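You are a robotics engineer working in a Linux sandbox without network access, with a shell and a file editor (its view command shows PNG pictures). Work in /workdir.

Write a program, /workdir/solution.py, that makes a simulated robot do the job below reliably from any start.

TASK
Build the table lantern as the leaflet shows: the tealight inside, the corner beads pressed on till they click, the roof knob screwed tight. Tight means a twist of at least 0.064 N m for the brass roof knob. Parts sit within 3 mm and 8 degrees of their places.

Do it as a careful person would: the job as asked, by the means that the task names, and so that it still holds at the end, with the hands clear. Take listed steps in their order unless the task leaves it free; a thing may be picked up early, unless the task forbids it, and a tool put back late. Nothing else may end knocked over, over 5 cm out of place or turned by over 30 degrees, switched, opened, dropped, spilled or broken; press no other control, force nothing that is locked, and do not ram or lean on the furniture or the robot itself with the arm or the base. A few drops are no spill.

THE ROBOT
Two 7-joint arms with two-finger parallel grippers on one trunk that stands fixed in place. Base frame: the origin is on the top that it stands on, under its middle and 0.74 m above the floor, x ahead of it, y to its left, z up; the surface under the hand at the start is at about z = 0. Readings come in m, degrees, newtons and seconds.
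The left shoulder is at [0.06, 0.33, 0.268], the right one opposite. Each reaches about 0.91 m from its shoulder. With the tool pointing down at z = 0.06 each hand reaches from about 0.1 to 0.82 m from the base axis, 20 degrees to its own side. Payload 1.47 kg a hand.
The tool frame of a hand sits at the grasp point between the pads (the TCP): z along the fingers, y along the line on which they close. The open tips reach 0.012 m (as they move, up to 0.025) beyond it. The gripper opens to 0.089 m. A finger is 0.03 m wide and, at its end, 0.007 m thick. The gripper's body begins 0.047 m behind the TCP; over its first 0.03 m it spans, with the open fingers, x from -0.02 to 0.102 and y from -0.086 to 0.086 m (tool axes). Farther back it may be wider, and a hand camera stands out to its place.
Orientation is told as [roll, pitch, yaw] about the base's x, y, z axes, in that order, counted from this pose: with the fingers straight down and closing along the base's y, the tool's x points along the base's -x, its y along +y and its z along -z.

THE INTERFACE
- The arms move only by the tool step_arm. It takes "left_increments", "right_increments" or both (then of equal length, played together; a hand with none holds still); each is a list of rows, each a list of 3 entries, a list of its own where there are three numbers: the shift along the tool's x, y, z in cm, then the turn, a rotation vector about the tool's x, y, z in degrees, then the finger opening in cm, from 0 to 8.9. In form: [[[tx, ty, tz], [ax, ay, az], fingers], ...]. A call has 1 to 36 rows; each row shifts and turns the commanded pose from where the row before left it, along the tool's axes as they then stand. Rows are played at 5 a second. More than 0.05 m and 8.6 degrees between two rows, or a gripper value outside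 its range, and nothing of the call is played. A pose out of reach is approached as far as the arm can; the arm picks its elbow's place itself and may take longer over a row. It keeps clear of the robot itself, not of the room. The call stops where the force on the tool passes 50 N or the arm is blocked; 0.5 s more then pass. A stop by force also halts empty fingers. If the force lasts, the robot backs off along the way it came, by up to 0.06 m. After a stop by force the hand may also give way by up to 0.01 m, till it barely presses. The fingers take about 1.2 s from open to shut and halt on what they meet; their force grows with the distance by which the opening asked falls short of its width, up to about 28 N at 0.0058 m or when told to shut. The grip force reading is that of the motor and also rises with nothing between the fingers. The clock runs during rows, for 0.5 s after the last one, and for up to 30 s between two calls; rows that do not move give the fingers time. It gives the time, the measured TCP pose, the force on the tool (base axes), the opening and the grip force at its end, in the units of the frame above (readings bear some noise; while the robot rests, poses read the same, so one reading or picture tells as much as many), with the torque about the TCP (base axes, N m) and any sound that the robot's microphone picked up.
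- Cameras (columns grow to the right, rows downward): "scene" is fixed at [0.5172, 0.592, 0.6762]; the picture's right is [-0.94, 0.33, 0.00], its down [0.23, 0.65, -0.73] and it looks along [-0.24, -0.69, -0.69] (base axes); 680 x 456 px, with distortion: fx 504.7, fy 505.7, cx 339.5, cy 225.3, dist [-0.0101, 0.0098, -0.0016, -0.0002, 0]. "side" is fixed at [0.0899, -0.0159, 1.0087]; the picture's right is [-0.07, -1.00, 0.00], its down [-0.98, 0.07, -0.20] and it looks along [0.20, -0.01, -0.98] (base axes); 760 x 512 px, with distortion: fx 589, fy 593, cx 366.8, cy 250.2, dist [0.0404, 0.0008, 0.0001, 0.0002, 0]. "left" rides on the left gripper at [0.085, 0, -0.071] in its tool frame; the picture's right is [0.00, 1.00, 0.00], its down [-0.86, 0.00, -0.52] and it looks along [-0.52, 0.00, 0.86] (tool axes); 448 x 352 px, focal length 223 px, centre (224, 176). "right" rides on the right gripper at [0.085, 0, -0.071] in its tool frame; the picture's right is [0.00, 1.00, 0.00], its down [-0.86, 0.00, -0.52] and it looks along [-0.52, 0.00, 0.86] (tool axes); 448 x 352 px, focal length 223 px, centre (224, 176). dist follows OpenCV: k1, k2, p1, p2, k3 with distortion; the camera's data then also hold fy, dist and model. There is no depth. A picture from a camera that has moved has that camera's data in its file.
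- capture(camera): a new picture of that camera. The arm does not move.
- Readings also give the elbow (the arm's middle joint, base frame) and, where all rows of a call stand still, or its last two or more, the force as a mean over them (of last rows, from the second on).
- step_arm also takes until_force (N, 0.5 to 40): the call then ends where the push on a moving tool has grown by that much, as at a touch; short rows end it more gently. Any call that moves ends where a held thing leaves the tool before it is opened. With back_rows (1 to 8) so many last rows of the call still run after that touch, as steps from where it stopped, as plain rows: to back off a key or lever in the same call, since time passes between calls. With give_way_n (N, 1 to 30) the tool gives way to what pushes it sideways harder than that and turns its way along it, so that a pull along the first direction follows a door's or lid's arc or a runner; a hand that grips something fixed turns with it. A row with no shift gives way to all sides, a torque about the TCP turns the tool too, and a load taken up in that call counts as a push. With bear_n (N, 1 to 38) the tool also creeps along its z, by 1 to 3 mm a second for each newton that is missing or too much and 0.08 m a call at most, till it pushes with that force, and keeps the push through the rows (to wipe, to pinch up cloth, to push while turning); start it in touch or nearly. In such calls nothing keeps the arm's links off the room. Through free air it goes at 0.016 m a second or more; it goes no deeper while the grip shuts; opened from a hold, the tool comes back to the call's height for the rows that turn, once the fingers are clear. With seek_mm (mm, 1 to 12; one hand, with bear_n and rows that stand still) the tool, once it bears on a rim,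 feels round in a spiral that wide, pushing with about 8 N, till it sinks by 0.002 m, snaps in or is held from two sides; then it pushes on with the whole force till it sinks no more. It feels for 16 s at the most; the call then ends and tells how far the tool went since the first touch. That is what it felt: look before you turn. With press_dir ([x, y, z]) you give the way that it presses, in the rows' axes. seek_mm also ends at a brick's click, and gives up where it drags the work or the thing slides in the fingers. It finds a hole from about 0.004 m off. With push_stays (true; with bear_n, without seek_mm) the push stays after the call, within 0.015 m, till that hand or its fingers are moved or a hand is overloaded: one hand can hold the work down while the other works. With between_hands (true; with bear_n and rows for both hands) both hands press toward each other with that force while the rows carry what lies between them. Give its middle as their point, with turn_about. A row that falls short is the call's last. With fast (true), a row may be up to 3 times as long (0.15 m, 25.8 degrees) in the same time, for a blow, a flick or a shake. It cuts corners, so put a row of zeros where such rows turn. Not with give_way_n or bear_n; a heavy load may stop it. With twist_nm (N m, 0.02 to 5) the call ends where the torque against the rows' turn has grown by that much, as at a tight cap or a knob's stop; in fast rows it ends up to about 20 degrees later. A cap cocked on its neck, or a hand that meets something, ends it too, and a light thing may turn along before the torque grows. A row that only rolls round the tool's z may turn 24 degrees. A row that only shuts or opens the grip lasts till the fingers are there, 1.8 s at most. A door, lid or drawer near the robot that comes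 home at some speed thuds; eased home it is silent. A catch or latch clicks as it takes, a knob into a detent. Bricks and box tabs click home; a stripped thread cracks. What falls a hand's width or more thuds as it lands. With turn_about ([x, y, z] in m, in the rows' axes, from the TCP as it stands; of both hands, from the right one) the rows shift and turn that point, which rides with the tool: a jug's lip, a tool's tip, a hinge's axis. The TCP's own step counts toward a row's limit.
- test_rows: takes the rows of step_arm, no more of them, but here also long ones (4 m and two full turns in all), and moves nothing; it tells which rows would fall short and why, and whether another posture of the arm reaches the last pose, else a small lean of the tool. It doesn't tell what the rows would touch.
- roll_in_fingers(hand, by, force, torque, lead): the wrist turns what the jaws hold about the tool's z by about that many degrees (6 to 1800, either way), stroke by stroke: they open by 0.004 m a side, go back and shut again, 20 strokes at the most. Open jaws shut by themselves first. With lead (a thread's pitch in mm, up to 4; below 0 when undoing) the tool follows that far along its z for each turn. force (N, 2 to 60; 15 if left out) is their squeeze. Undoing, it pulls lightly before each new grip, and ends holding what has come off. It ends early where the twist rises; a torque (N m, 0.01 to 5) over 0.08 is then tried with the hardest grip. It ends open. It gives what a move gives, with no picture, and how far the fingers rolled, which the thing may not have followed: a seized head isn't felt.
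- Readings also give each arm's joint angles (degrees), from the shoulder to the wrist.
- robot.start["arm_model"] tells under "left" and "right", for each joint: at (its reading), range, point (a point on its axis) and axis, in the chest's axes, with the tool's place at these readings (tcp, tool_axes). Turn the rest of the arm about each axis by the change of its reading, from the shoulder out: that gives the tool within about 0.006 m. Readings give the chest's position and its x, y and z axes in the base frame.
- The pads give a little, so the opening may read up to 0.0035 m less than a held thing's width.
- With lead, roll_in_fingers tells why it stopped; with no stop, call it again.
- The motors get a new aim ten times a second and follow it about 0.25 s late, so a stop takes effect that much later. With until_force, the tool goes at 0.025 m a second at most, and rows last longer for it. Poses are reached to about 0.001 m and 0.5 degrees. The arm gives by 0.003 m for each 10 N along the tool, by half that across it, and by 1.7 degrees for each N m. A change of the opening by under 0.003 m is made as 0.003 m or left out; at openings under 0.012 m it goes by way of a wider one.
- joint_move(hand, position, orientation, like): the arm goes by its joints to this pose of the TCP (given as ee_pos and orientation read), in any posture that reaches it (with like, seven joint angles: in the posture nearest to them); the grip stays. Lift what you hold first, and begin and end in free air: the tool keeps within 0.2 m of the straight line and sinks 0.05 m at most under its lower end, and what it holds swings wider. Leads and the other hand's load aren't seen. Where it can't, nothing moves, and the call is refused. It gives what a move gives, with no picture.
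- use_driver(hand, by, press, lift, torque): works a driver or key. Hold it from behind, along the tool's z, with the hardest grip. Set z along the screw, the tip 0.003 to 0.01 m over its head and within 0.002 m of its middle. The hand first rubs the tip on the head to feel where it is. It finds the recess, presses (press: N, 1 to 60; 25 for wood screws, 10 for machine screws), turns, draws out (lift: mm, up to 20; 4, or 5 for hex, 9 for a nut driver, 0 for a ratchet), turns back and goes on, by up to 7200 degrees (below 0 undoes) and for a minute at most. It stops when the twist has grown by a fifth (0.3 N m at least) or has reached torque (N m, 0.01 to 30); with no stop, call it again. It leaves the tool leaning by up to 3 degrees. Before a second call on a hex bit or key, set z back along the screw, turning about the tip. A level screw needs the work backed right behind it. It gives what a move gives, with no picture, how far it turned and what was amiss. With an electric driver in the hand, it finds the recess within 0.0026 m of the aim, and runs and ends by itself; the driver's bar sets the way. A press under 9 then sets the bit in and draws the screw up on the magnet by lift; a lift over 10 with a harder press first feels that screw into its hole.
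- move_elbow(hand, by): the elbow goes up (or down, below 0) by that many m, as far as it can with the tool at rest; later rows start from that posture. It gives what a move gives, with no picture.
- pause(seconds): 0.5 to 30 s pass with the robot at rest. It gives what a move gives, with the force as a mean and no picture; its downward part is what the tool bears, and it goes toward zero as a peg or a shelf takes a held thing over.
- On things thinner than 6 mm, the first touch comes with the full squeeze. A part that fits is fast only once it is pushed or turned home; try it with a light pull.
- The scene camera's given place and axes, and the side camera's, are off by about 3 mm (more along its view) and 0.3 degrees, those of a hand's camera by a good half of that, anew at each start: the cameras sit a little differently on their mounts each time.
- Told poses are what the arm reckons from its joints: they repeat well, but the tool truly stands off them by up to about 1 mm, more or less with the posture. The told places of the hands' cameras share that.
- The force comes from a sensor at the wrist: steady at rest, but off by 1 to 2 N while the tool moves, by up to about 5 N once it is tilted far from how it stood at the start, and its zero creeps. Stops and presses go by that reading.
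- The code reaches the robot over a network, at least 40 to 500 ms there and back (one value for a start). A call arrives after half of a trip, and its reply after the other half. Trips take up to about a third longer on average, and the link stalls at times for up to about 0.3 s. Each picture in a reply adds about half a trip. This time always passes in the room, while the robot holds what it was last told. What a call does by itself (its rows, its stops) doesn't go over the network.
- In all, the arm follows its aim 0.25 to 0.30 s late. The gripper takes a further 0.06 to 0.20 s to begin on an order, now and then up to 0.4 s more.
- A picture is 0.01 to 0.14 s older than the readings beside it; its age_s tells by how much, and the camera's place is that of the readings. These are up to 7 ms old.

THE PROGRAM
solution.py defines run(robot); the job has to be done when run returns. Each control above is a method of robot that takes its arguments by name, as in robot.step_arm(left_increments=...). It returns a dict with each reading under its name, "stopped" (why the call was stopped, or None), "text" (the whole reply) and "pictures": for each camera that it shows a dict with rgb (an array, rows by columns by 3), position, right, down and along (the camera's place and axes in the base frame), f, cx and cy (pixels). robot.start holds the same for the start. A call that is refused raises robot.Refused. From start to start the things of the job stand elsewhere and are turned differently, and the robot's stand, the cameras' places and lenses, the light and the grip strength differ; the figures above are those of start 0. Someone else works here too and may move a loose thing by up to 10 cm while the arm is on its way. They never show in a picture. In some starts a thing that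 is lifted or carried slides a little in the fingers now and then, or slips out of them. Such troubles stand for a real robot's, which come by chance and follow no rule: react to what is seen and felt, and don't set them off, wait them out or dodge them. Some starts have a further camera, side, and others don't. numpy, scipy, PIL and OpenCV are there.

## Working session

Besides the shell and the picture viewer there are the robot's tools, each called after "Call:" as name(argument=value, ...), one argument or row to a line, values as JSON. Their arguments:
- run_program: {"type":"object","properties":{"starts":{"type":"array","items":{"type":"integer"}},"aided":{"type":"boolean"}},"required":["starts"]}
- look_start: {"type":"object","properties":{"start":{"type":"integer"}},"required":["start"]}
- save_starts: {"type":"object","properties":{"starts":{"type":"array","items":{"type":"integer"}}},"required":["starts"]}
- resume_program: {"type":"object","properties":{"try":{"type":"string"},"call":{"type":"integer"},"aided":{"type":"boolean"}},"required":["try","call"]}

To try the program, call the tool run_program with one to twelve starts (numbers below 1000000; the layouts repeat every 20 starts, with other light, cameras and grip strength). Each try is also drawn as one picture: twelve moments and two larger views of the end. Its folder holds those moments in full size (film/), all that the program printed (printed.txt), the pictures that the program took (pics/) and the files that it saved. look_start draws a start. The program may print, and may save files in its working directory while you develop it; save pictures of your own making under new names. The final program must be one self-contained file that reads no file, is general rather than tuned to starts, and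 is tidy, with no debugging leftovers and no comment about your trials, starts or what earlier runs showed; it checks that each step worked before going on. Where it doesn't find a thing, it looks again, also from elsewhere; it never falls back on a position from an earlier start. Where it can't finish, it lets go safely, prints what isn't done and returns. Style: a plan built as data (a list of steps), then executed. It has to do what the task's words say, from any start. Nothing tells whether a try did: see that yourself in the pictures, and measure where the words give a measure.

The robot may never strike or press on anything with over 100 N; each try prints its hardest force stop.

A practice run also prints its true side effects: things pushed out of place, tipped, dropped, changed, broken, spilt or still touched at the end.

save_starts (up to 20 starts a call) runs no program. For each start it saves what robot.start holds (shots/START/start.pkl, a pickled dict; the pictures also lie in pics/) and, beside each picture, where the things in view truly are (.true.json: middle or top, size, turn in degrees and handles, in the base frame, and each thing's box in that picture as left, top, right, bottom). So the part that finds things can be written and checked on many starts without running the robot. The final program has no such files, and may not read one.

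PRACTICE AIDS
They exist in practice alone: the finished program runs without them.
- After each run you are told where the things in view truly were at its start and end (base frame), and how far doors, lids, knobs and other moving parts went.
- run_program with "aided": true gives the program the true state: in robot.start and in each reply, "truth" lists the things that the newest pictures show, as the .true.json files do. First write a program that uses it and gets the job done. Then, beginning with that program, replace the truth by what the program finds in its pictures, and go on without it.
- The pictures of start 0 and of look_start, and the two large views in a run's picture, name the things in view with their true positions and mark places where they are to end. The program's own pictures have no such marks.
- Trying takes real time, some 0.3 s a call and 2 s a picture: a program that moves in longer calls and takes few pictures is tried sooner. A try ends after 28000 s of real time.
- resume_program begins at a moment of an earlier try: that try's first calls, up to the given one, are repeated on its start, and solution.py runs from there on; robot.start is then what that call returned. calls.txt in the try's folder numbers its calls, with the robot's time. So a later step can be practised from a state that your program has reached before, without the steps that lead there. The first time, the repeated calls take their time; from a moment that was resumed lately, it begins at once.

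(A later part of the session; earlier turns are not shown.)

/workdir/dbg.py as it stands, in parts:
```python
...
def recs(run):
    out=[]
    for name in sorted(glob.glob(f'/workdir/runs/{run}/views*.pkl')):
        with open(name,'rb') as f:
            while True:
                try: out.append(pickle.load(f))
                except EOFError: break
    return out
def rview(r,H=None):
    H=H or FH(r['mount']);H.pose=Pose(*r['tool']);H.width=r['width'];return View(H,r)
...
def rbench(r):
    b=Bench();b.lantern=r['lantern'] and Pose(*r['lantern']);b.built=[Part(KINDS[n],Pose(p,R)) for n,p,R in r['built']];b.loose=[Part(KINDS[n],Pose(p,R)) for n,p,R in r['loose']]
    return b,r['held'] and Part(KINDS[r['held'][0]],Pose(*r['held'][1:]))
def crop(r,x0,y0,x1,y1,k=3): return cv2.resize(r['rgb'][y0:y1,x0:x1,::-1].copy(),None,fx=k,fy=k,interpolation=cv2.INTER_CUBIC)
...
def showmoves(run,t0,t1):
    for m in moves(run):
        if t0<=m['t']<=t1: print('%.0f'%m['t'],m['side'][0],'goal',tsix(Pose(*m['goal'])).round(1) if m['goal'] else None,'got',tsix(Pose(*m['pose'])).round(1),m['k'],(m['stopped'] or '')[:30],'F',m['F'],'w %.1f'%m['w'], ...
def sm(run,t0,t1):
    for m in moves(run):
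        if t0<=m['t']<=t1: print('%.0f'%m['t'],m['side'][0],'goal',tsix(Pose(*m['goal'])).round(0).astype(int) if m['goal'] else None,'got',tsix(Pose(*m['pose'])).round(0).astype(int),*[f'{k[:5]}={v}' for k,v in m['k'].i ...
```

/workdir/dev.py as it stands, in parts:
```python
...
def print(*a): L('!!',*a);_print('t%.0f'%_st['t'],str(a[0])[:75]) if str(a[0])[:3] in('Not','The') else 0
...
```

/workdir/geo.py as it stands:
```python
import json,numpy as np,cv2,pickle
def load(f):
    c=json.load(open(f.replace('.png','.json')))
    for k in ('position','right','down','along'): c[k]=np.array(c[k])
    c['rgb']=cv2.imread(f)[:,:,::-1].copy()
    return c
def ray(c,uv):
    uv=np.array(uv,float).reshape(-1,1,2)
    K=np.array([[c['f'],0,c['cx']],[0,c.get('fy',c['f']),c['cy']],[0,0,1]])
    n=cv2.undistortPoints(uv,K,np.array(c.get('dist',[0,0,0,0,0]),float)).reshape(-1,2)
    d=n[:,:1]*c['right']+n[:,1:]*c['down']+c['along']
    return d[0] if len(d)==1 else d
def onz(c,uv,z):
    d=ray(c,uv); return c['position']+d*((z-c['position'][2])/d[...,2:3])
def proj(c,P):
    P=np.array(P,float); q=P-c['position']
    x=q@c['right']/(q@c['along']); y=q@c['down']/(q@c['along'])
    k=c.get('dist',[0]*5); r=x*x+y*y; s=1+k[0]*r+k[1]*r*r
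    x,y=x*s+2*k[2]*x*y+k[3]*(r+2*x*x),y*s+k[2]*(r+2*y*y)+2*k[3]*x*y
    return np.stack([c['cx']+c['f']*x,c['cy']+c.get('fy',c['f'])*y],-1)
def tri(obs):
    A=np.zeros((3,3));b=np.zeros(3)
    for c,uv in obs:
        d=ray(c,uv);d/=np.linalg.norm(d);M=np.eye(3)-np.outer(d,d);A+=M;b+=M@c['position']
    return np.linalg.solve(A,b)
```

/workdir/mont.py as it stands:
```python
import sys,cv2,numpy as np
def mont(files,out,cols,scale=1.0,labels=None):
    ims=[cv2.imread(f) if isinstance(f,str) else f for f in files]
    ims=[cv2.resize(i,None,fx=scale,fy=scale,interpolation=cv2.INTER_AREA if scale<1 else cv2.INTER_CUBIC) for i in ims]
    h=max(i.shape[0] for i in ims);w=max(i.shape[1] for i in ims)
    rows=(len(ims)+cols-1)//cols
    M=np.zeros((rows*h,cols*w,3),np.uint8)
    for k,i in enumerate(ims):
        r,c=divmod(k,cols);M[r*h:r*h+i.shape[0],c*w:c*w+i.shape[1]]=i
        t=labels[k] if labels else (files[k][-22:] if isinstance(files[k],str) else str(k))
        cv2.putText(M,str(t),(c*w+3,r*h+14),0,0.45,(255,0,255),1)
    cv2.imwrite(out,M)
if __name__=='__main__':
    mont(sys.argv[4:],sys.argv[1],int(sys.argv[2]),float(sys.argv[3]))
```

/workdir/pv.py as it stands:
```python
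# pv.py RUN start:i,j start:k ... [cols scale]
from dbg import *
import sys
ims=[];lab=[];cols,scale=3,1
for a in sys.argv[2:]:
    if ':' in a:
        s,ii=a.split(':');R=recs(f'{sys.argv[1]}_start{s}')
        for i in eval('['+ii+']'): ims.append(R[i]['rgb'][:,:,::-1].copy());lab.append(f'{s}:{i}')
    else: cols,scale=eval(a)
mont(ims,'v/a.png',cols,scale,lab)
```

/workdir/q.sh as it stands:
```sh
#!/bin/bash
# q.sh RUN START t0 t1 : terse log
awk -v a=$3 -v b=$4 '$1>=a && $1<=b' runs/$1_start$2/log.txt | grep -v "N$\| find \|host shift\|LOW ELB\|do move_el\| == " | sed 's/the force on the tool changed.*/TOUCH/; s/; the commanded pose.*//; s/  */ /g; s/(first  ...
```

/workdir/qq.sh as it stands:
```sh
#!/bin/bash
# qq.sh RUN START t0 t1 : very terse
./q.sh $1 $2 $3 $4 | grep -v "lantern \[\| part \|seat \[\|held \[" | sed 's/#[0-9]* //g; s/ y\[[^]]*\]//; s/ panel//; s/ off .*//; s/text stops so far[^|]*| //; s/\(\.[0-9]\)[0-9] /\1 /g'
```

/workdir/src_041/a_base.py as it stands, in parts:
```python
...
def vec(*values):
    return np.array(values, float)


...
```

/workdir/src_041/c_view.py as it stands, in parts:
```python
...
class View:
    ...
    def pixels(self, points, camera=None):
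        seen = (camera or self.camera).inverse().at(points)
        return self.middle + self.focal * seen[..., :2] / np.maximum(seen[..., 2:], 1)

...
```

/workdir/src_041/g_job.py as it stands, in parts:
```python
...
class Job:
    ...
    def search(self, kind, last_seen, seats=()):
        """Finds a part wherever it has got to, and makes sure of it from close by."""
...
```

View /workdir/v/a.png

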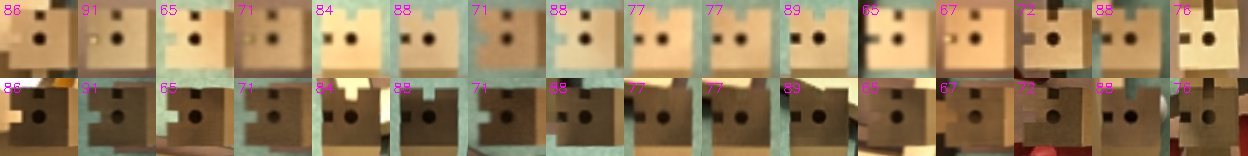

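```bash
cd /workdir && python - <<'E'
from dbg import *
sm('041_start77',885,906);print()
sm('041_start77',994,1010)
E
grep -A3 "^ 1003\|^ 1001\|^ 1000" runs/041_start77/log.txt | cut -c1-400 | head; python - <<'E'
from dbg import *
showmoves('041_start77',997,1004)
E
```

```text
886 r goal [ 140 -640  380    0    0 -160] got [ 139 -640  380    0    0 -160]  F [-0.4, -1.3, 0.1] w 20 q7 -70
887 r goal [ 140 -640  380    0    0 -160] got [ 140 -640  380    0    0 -160]  F [-0.4, -1.3, 0.1] w 20 q7 -70
889 l goal [426 -86 314   0  31  60] got [426 -86 314   0  31  60]  F [-0.2, 0.7, -1.2] w 3 q7 -67
892 l goal [389  36 250   0   0  96] got [389  36 250   0   1  96]  F [0.1, 0.3, -0.4] w 3 q7 -58
893 l goal [389  36 231   0   0  96] got [389  36 231   0   0  96] until=6.0  F [0.4, 0.3, -0.6] w 3 q7 -57
895 l goal [388  36 214   0   0  96] got [388  36 224   0   1  96] until=6.0 STOP F [0.4, 0.2, -0.1] w 3 q7 -57
896 l goal [388  36 214   0   0  96] got [389  35 224   0   0  96] until=6.0 STOP F [0.3, 0.1, -0.5] w 3 q7 -57
898 l goal [389  36 260   0   0  96] got [389  36 261   0   0  96] until=25  F [0.2, 0.4, -0.8] w 3 q7 -58
901 l goal [389  36 231   0   0  96] got [388  36 231   0   0  96] until=6.0  F [0.2, 0.0, -0.4] w 3 q7 -57
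903 l goal [389  38 213   0   2  97] got [389  37 223   0   1  97] until=6.0 STOP F [0.4, -0.1, -0.9] w 3 q7 -57
904 l goal [389  38 213   0   2  97] got [390  37 221   0   1  97] until=6.0 STOP F [-0.2, 0.7, -0.7] w 3 q7 -58

994 l goal [390  39 123   0   0  98] got [390  39 199   0   0  98] until=8.0 shift=4.5 STOP F [0.5, -0.1, -0.8] w 3 q7 -56
997 l goal [390  39 253   0   0  98] got [390  40 254   0   0  98] until=20  F [0.0, 0.3, -1.1] w 3 q7 -58
998 l goal [390  39 260   0   0  98] got [390  40 260   0   0  98] until=25  F [0.1, 0.4, -0.9] w 3 q7 -58
999 l goal [390  40 271   0   0  98] got [390  40 271   0   0  98]  F [0.6, 0.0, -0.6] w 3 q7 -58
1002 l goal [ 497 -275  271    0    0   90] got [ 509 -175  270    0    0   96]  F [0.1, 0.2, -0.6] w 3 q7 -43
1003 l goal [ 497 -275  271    0    0   90] got [ 509 -175  271    0    0   96]  F [0.1, 0.3, -0.6] w 3 q7 -43
1004 l goal [ 509 -175  271    0    0   96] got [ 509 -175  271    0    0   96] until=25  F [0.1, 0.4, -0.6] w 3 q7 -43
1004 l goal [ 509 -175  271    0    0   96] got [ 509 -175  272    0    1   96]  F [0.3, 0.6, -0.8] w 3 q7 -43
1006 l goal [ 497 -275  271    0    0   90] got [ 508 -176  271    0    1   96]  F [-0.2, 0.4, -0.7] w 3 q7 -42
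1006 l goal [ 497 -275  271    0    0   90] got [ 508 -177  271    0    1   96]  F [-0.1, 0.3, -0.6] w 3 q7 -42
1007 l goal [ 508 -177  271    0    1   96] got [ 508 -177  271    0    1   96]  F [0.0, 0.3, -0.6] w 3 q7 -42
1008 l goal [ 497 -275  271    0    0   90] got [ 507 -178  271    0    1   96]  F [-0.1, 0.2, -0.7] w 3 q7 -42
1009 l goal [ 497 -275  271    0    0   90] got [ 507 -178  271    0    1   96]  F [0.1, 0.0, -0.9] w 3 q7 -42
 1003     set_down [ 497.08 -272.56    4.      0.      0.     90.19] FAIL
 1003 !! green panel between its posts: the arm fell short
 1004 == green panel between its posts
 1006     set_down [ 497.08 -272.56    4.      0.      0.     90.19] FAIL
 1006 !! green panel between its posts: the arm fell short
997 l goal [389.7  39.3 252.8  -0.1   0.2  98.2] got [389.9  39.8 253.6  -0.1   0.1  98.3] {'until_force': 20}  F [0.0, 0.3, -1.1] w 2.7 q [ 144   22 -111  119   22   70  -58] [ 14. 236. 547.]
998 l goal [389.8  39.4 260.   -0.1   0.2  98.2] got [389.9  39.8 260.   -0.    0.1  98.4] {'until_force': 25}  F [0.1, 0.4, -0.9] w 2.7 q [ 144   22 -112  118   22   72  -58] [ 13. 236. 547.]
999 l goal [389.8  39.5 271.   -0.1   0.2  98.2] got [389.9  39.8 271.4  -0.1   0.1  98.3] {}  F [0.6, 0.0, -0.6] w 2.7 q [ 144   23 -113  117   22   73  -58] [ 11. 236. 546.]
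1002 l goal [ 497.1 -274.5  271.    -0.1    0.2   90.3] got [ 509.4 -174.7  270.5    0.1    0.4   96. ] {'grip': None}  F [0.1, 0.2, -0.6] w 2.7 q [ 56  60 -41  22  36 102 -43] [242. 123. 381.]
1003 l goal [ 497.1 -274.5  271.    -0.1    0.2   90.3] got [ 509.4 -175.2  270.7    0.     0.5   96.1] {'grip': None}  F [0.1, 0.3, -0.6] w 2.7 q [ 56  60 -41  22  36 102 -43] [241. 122. 381.]
1004 l goal [ 509.4 -175.2  270.7    0.     0.5   96.1] got [ 509.5 -175.1  270.8    0.     0.5   96.1] {'until_force': 25}  F [0.1, 0.4, -0.6] w 2.7 q [ 56  60 -41  22  36 102 -43] [241. 122. 381.]
```

```bash
cd /workdir && ./q.sh 041 83 690 737 | head -30; python pv.py 041 83:73,74,75,76,80,81 3,1
```

```text
#74  691 lantern [409.2 -164.04 0.87 -0.03 -0.16 -7.01] s0.86  
 697 text heard: snap
 697 bear 12 [366.4 -107.8 162.6] yaw -97.1 twist 0.0 [-2.0 -0.3 12.5]
 699 bear 1 [364.2 -108.4 163. ] yaw -97.1 twist 0.0 [0.3 0.5 1.3]
 699 choose r bead c[195.2 -309.3 7.5] lean 0 z[0. 0. 1.] y[-0. 1. 0.]  tilt 30/30 w16)
#75  710 part bead [3.63 1.47 0. ] s1.00  
#76  717 part bead [-0.91 0.13 0. ] s0.71  
#77  727 held [0.99 0.12 1.62 -0. 0. -0. ] s0.55  
 727 lantern [409.35 -163.92 0.39 -0.08 -0.05 -7.23] s0.94  
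 730 lower 6.2 off [-0.02 0.36] F [-0.1 1.1 -0.6] ) stop
#78  733 held [-0.51 0.11 -0.96 -0. -0. 0. ] s0.59  
 733 lantern [409.38 -163.8 0.51 -0.08 -0.04 -7.21] s0.94  
 736 lower 6.3 off [-0.5 0.13] F [0.1 0.9 -0.4] ) stop
```

View /workdir/v/a.png

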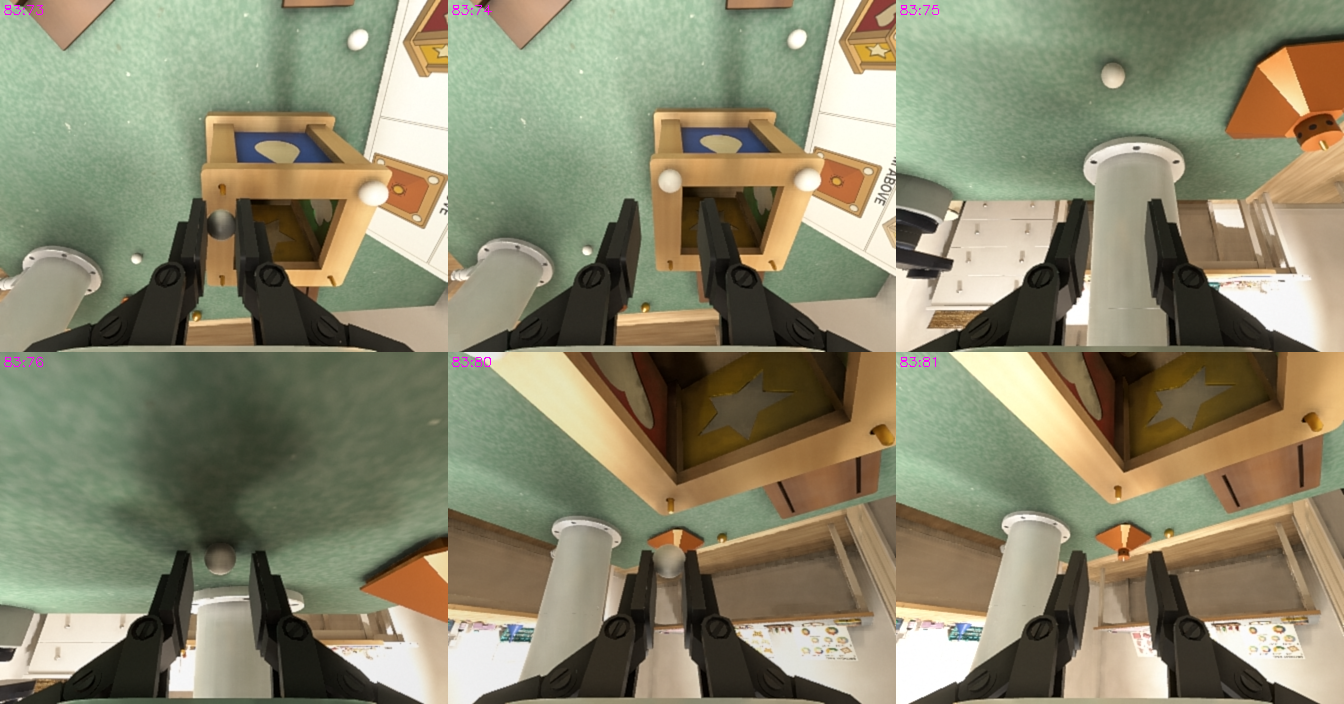

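```bash
cd /workdir && cat > bs.py <<'E'
import glob,re,sys,collections
rows=[]
for d in sorted(sum((glob.glob(f'runs/{r}_*') for r in sys.argv[1].split(',')),[])):
    cur=None;step=''
    for l in open(d+'/log.txt'):
        if '==' in l: step=l.split('== ')[1]
        if not step.startswith(sys.argv[2]): cur=None;continue
        m=re.search(r"choose.*tilt (\d+)/\d+ w",l)
        if m: cur=[d[5:].replace('_start',':'),l.split()[0],int(m[1]),[]];rows.append(cur)
        elif cur:
            m=re.search(r"lower (\S+)",l)
            if m: cur[3].append(m[1]+('*' if '8.0)' in l else ''))
            if 'snap' in l: cur[3].append('S')
            if 'set_down' in l: cur[3].append('D')
            if '!!' in l: cur[3].append('!'+l.strip()[-10:])
rows=[r for r in rows if r[3]]
c=collections.Counter()
for r in rows:
    plain=len(r[3])<=2 and r[3][0][0]!='!' and r[3][0]!='FAIL' and float(r[3][0])<2 and 'D' not in r[3]
    if plain: c[r[2]]+=1
    else: print(r[0],r[1],'tilt',r[2],*r[3])
print('plain',dict(c))
E
python bs.py 032,038,039,040,041 bead
```

```text
038:52 684 tilt 0 6.9 1.2 S
038:63 652 tilt 20 6.4 1.7 S
038:63 711 tilt 30 7.5 4.1 4.0 S
038:63 784 tilt 0 7.9 7.2 8.3 -0.2
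038:65 659 tilt 0 !e tool got
038:65 771 tilt 20 8.3 0.2
038:68 498 tilt 0 2.5 2.3 S
038:70 817 tilt 10 !ere it was
039:4 733 tilt 0 !he fingers
039:4 845 tilt 20 !he fingers
039:4 990 tilt 20 !he fingers
039:4 1063 tilt 20 0.6 S !t of reach
039:4 1175 tilt 0 0.8 D
039:4 1346 tilt 0 !he fingers !t of reach
039:4 1511 tilt 0 !e tool got
039:4 1543 tilt 30 !e tool got
039:4 1574 tilt 20 !e tool got
039:4 1599 tilt 30 1.2 D
039:7 401 tilt 0 !he fingers
039:7 562 tilt 0 !he fingers
039:7 638 tilt 0 7.9 0.9 S
039:9 383 tilt 0 !he fingers
039:9 430 tilt 0 13.9 13.4 13.5 14.1 14.2 15.4 15.6 ! not go in 0.7 D
039:9 574 tilt 0 !he fingers
039:9 664 tilt 0 14.2 13.7 15.3 14.7 15.3 17.5 17.0 ! not go in 2.2 D
039:9 811 tilt 0 14.2 13.8 14.1 13.8 14.4 13.9 14.1 ! not go in -0.4 D
039:9 961 tilt 0 14.6 14.5 14.8 14.3 14.4 14.7 14.3 ! not go in -0.7 D
039:9 1112 tilt 0 11.2 1.5 S
039:9 1164 tilt 20 !he fingers
039:9 1240 tilt 0 9.9 8.8 9.4 4.0 3.6 S
039:9 1313 tilt 10 !e tool got
039:9 1342 tilt 10 !e tool got
039:9 1369 tilt 10 !e tool got
039:9 1397 tilt 10 !e tool got
039:9 1424 tilt 0 !e tool got
039:9 1453 tilt 0 !e tool got
039:9 1480 tilt 0 !e tool got
039:9 1507 tilt 0 !e tool got
039:9 1543 tilt 0 !e tool got
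039:9 1574 tilt 0 !e tool got
039:9 1601 tilt 0 !e tool got
039:9 1628 tilt 0 !e tool got
039:9 1659 tilt 0 !e tool got
039:9 1687 tilt 10 !e tool got
039:9 1714 tilt 0 !e tool got
039:9 1746 tilt 10 !e tool got
040:72 798 tilt 0 6.7 0.7 S
040:73 756 tilt 20 -0.5 S !t of reach
040:74 593 tilt 0 7.1 6.6 7.8 0.9 S
040:74 653 tilt 0 8.2 3.3 0.5 S
040:74 704 tilt 0 6.8 2.7 2.6 S
040:75 793 tilt 30 1.2 S !t of reach
040:75 912 tilt 0 8.0 6.7 1.4 S
040:78 793 tilt 0 5.9 -1.4
040:80 610 tilt 10 !he fingers
040:80 834 tilt 0 !e tool got
040:80 860 tilt 0 !e tool got
040:80 887 tilt 0 !e tool got
040:80 915 tilt 0 !e tool got
040:80 942 tilt 0 !e tool got
040:80 972 tilt 0 !e tool got
040:80 998 tilt 0 !e tool got
040:80 1028 tilt 0 !e tool got !ands clear
040:81 577 tilt 0 7.6 1.2 S
040:81 716 tilt 20 5.4 2.5 S
040:82 745 tilt 0 !ere it was
040:82 850 tilt 0 6.1 1.5 S
040:82 1031 tilt 10 5.7 0.4 S
041:104 676 tilt 0 6.1 -0.8
041:104 714 tilt 0 0.4 S !t of reach
041:104 833 tilt 0 0.7 S !t of reach !thin reach !ands clear
041:83 699 tilt 30 6.2 6.3 6.2 3.3 -0.6 !ere it was !to be seen !ands clear
041:84 702 tilt 0 7.2 1.1 S
041:84 759 tilt 0 1.0 S !t of reach
041:84 896 tilt 0 0.6 S !t of reach !thin reach !ands clear
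041:85 681 tilt 0 !e tool got
041:85 808 tilt 20 5.5 5.6 4.1 2.9 !ere it was !t of reach
041:85 1012 tilt 0 9.3 9.1 10.9 10.7 10.8 9.7 10.5 ! not go in 2.7 D
041:85 1335 tilt 0 10.0 9.5 10.4 10.1 10.0 10.3 10.1 ! not go in 0.1 D
041:86 735 tilt 0 6.9 1.3 S
041:87 691 tilt 0 6.8 7.5 8.0 1.5 S
041:87 759 tilt 0 7.5 8.0 8.4 1.1 S
041:88 720 tilt 40 !ere it was
041:88 831 tilt 40 0.6 S !t of reach
041:88 963 tilt 0 6.8 1.4 S
041:89 676 tilt 0 7.4 1.5 S
041:89 724 tilt 0 6.0 0.4 S
plain {0: 64, 10: 13, 20: 16, 30: 1}
```

```bash
cd /workdir && ./q.sh 041 85 808 1090 | grep -v lantern | sed 's/ y\[0. 1. 0.\]//; s/ lean 0 z\[0. 0. 1.\]//' | head -44; python - <<'E'
from dbg import *
R=recs('041_start85')
for i,r in enumerate(R):
    if 808<r['t']<880: print(i,round(r['t']),end='; ')
E
```

```text
 808 choose l bead c[496.2 -33.5 7.5] y[-0. 1. 0.]  tilt 20/20 w16)
#74  821 part bead [-0.37 1.02 0. ] s1.00  
#75  827 part bead [-0.22 -0.48 0. ] s0.96  
#76  837 held [0.69 0.09 1.47 -0. 0. 0. ] s1.00  
 840 lower 5.5 off [0.7 -0.24] F [0.9 -0.3 -0.1] ) stop
 842 lower 5.6 off [0.3 -0.04] F [0.5 -0.1 -0.5] 8.0) stop
#77  845 held [-0.68 -0.13 -1.84 0. 0. 0. ] s0.91  
 849 lower 4.1 off [-0.06 -0.03] F [0.5 0.0 -0.1] ) stop
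 850 lower 2.9 off [0.44 0.37] F [1.4 0.3 -0.1] 8.0) stop
 852 text heard: thud
 864 !! the bead is not where it was
#79 #80  883 locate 2 bead c[442.2 22.8 7.5] s0.93 
#81 #82 #83 #84  930 locate 4 bead c[442.7 23. 9.1] s0.94 
 930 choose FAIL
 930 !! the bead is out of reach
 1012 room [365.82 2.09 0.42 0.01 -0.05 12.71] -> [306.97 1.82 0.05 -0.15 0.01 12.77] 
 1012 choose r bead c[442.7 23. 9.1]  tilt 0/0 w16)
#92  1023 part bead [1.42 0.8 0. ] s0.86  
#93  1029 part bead [-0.2 -0.28 0. ] s0.93  
#94  1039 held [-0.05 0.23 0.78 0. 0. -0. ] s0.71  
 1042 lower 9.3 off [0.28 -0.47] F [-0.4 0.0 0.0] ) stop
#95  1045 held [0.03 -0.24 -0.67 -0. 0. -0. ] s0.46  
 1049 lower 9.1 off [-0.03 -0.26] F [-0.4 -0.1 -0.1] ) stop
#96  1052 held [0.07 -0.09 -2.26 0. 0. 0. ] s0.67  
 1055 lower 10.9 off [0.01 0.17] F [-0.3 0.3 0.1] ) stop
#97  1058 held [-0.08 0.24 0.14 0. 0. 0. ] s0.71  
 1061 lower 10.7 off [-0.06 -0.83] F [-1.0 0.0 1.0] ) stop
#98  1064 held [-0.07 -0.15 -0.46 0. 0. 0. ] s0.69  
 1068 lower 10.8 off [-0.15 0.2 ] F [-0.7 0.7 0.8] ) stop
#99  1070 held [-0.01 0.25 0.16 -0. -0. -0. ] s0.68  
 1074 lower 9.7 off [-0.62 -0.37] F [-0.6 0.2 0.0] ) stop
#100  1076 held [-0. -0.05 -1.11 -0. 0. 0. ] s0.54  
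 1080 lower 10.5 off [-0.66 -0.02] F [-0.2 0.2 0.2] ) stop
 1082 !! the bead does not go in
74 821; 75 827; 76 837; 77 845; 78 854; 79 876; 
```

```bash
cd /workdir && python - <<'E'
from dbg import *
R=recs('041_start85');ims=[];lab=[]
for i in (76,77,78): ims.append(crop(R[i],164,130,284,250,2.4));lab.append(str(i))
def at(i,p):
    v=rview(R[i]);x,y=v.pixels(vec(*p)).astype(int);x=int(np.clip(x,24,424));y=int(np.clip(y,24,328));ims.append(crop(R[i],x-24,y-24,x+24,y+24,6));lab.append(str(i))
for i in (81,82,83,84,92,93): at(i,(442.7,23,8))
mont(ims,'v/a.png',5,1,lab)
E
./qq.sh 041 85 1082 1700 | sed 's/ lean 0 z\[0. 0. 1.\]//' | grep -v "lower [19]" | head -40
```

```text
 1082 !! the bead does not go in
 1103 lower 2.7
 1108 set_down [300. -200. 0. 0. 0. 30.] 
 1118 locate 2 bead c[299.6 -218.5 8.4] hole tilt 172 az -24 s1.0 
 1166 locate 4 bead c[299.9 -218.3 9.5] hole tilt 180 az 0 s1.0 
 1188 stroke 39.4 [274.3 -191.7 38.6] [-0.2 -0.1 0.2]
 1202 locate 2 bead c[300.9 -215.6 8.4] hole tilt 164 az 48 s1.0 
 1249 locate 4 bead c[301.1 -215.2 9.1] hole tilt 164 az 64 s1.0 
 1273 stroke 39.0 [317.5 -185.8 37.7] [-0.5 -0.2 0.4]
 1285 locate 2 bead c[306.3 -206.9 8.2] s1.0 
 1335 locate 4 bead c[307. -206.6 8.7] s0.9 
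 1335 choose r bead c[307. -206.6 8.7]  tilt 0/0 w16)
 1407 !! the bead does not go in
 1428 lower 0.1
 1432 set_down [300. -200. 0. 0. 0. 30.] 
 1446 locate 2 bead c[300.2 -199.7 8. ] s1.0 
 1495 locate 4 bead c[300.5 -199.5 8.8] hole tilt 92 az 80 s0.9 
 1518 stroke 37.2 [307.4 -179.9 38.7] [0.2 -0.9 8.0]
 1530 locate 2 bead c[311.1 -188.8 7.9] s1.0 
 1580 locate 4 bead c[311.4 -189. 7.6] s1.0 
 1580 choose r bead c[311.4 -189. 7.6]  tilt 0/0 w16)
 1613 lower 0.5
 1624 bear 12 [370.3 -32.9 163.2] yaw -255.9 twist 0.0 [-1.5 -1.1 12.0]
 1626 text heard: snap
 1626 bear 20 [370.3 -33. 162. ] yaw -255.9 twist 0.0 [-1.0 -1.4 19.8]
 1628 bear 1 [367.1 -35.5 162.5] yaw -255.8 twist 0.0 [0.8 0.8 2.6]
 1629 choose r roof c[223. -333.9 29. ]  tilt 10/10 w24)
 1662 lower -0.2
 1667 choose r knob c[224.6 -147.5 8.8]  tilt 0/0 w20)
 1699 lower 0.9
```

View /workdir/v/a.png

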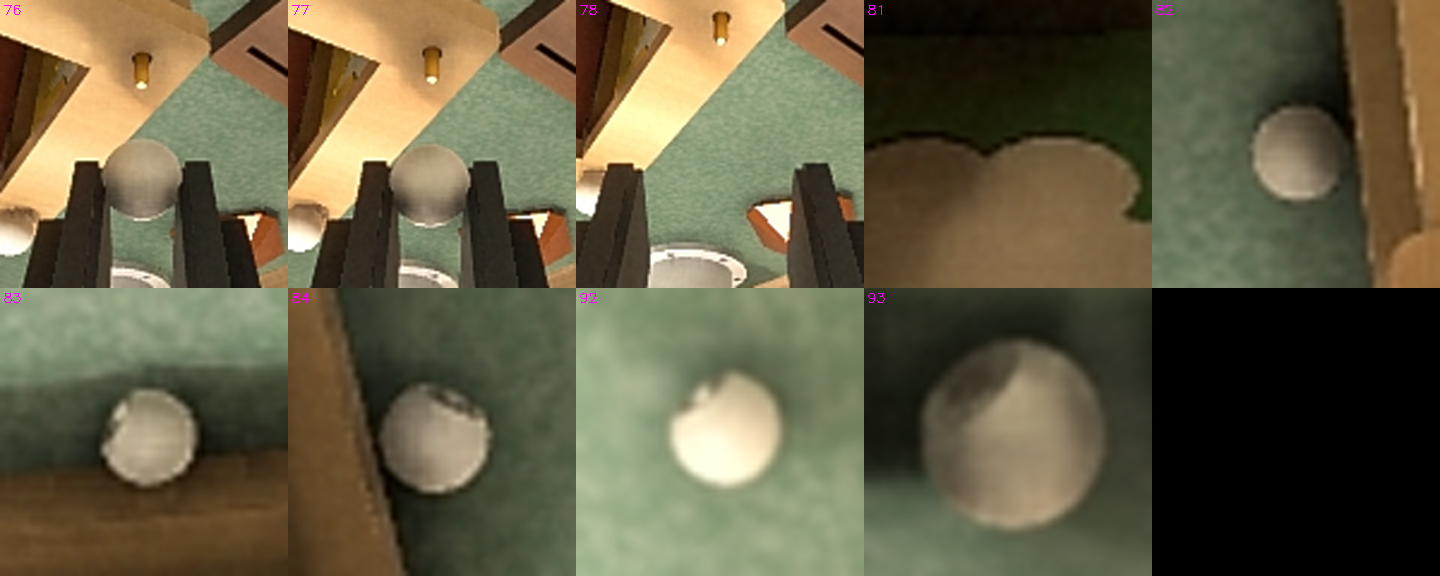

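```bash
cd /workdir && python - <<'E'
from t51 import *
for s in ('84','104'):
    R=recs('041_start'+s);b,_=rbench(R[-1]);print(len(R),[(p.kind.name,p.pose.p.round().tolist()) for p in b.loose],b.lantern.p)
mont([r['rgb'][:,:,::-1].copy() for r in R[-5:]],'v/a.png',3,1,[str(i) for i in range(5)])
E
grep "choose\|room" runs/041_start104/log.txt | tail -12 | cut -c1-150
```

```text
93 [('leaflet', [544.0, -274.0, 0.0]), ('post rack', [472.0, -85.0, 0.0]), ('roof', [138.0, -501.0, 0.0]), ('knob', [149.0, -607.0, 0.0]), ('bead', [293.0, -421.0, 0.0]), ('panel rack', [458.0, -453.0, 0.0]), ('frame stand', [293.0, -52.0, 0.0])] [ 312.91 -434.7    -0.06]
95 [('leaflet', [546.0, -274.0, 0.0]), ('post rack', [472.0, -85.0, 0.0]), ('roof', [139.0, -504.0, 0.0]), ('knob', [151.0, -608.0, 0.0]), ('bead', [294.0, -423.0, 0.0]), ('panel rack', [459.0, -453.0, 0.0]), ('frame stand', [295.0, -54.0, 0.0])] [ 309.42 -434.56    0.08]
  499     choose ('r', 'yellow panel c[ 420.6 -514.3   51.5] lean 0 z[0. 0. 1.] y[-1.   -0.03  0.  ] ', 'tilt 0/0 w3') cpu 0.1
  536     choose FAIL cpu 0.0
  604     room [ 256.64 -304.88   -0.06    0.05   -0.2     3.87] -> [ 308.68 -334.96   -0.09   -0.03   -0.05    4.  ] 
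  604     choose ('r', 'red panel c[ 498.5 -394.1   51.5] lean 0 z[0. 0. 1.] y[-1.   -0.01  0.  ] ', 'tilt 0/0 w3') cpu 0.0
  640     choose ('r', 'frame c[295.4 -54.3  18.5] lean 0 z[0. 0. 1.] y[-0.98  0.22  0.  ] ', 'tilt 0/0 w24') cpu 0.3
  676     choose ('r', 'bead c[ 433.9 -239.7    7.5] lean 0 z[0. 0. 1.] y[-0.  1.  0.] ', 'tilt 0/0 w16') cpu 1.4
  714     choose ('r', 'bead c[ 360.6 -468.9    7.5] lean 0 z[0. 0. 1.] y[-0.  1.  0.] ', 'tilt 0/0 w16') cpu 1.2
  761     choose FAIL cpu 1.0
  833     room [ 309.45 -333.95    0.15    0.02   -0.02    3.38] -> [ 309.71 -433.57    0.2    -0.02   -0.19    3.6 ] 
  833     choose ('r', 'bead c[ 388.6 -268.2    7.5] lean 0 z[0. 0. 1.] y[-0.  1.  0.] ', 'tilt 0/0 w16') cpu 0.7
  881     choose FAIL cpu 0.5
  920     room [ 309.42 -434.56    0.08   -0.01   -0.03    4.18] -> [ 309.42 -434.56    0.08   -0.01   -0.03    4.18] FAIL
```

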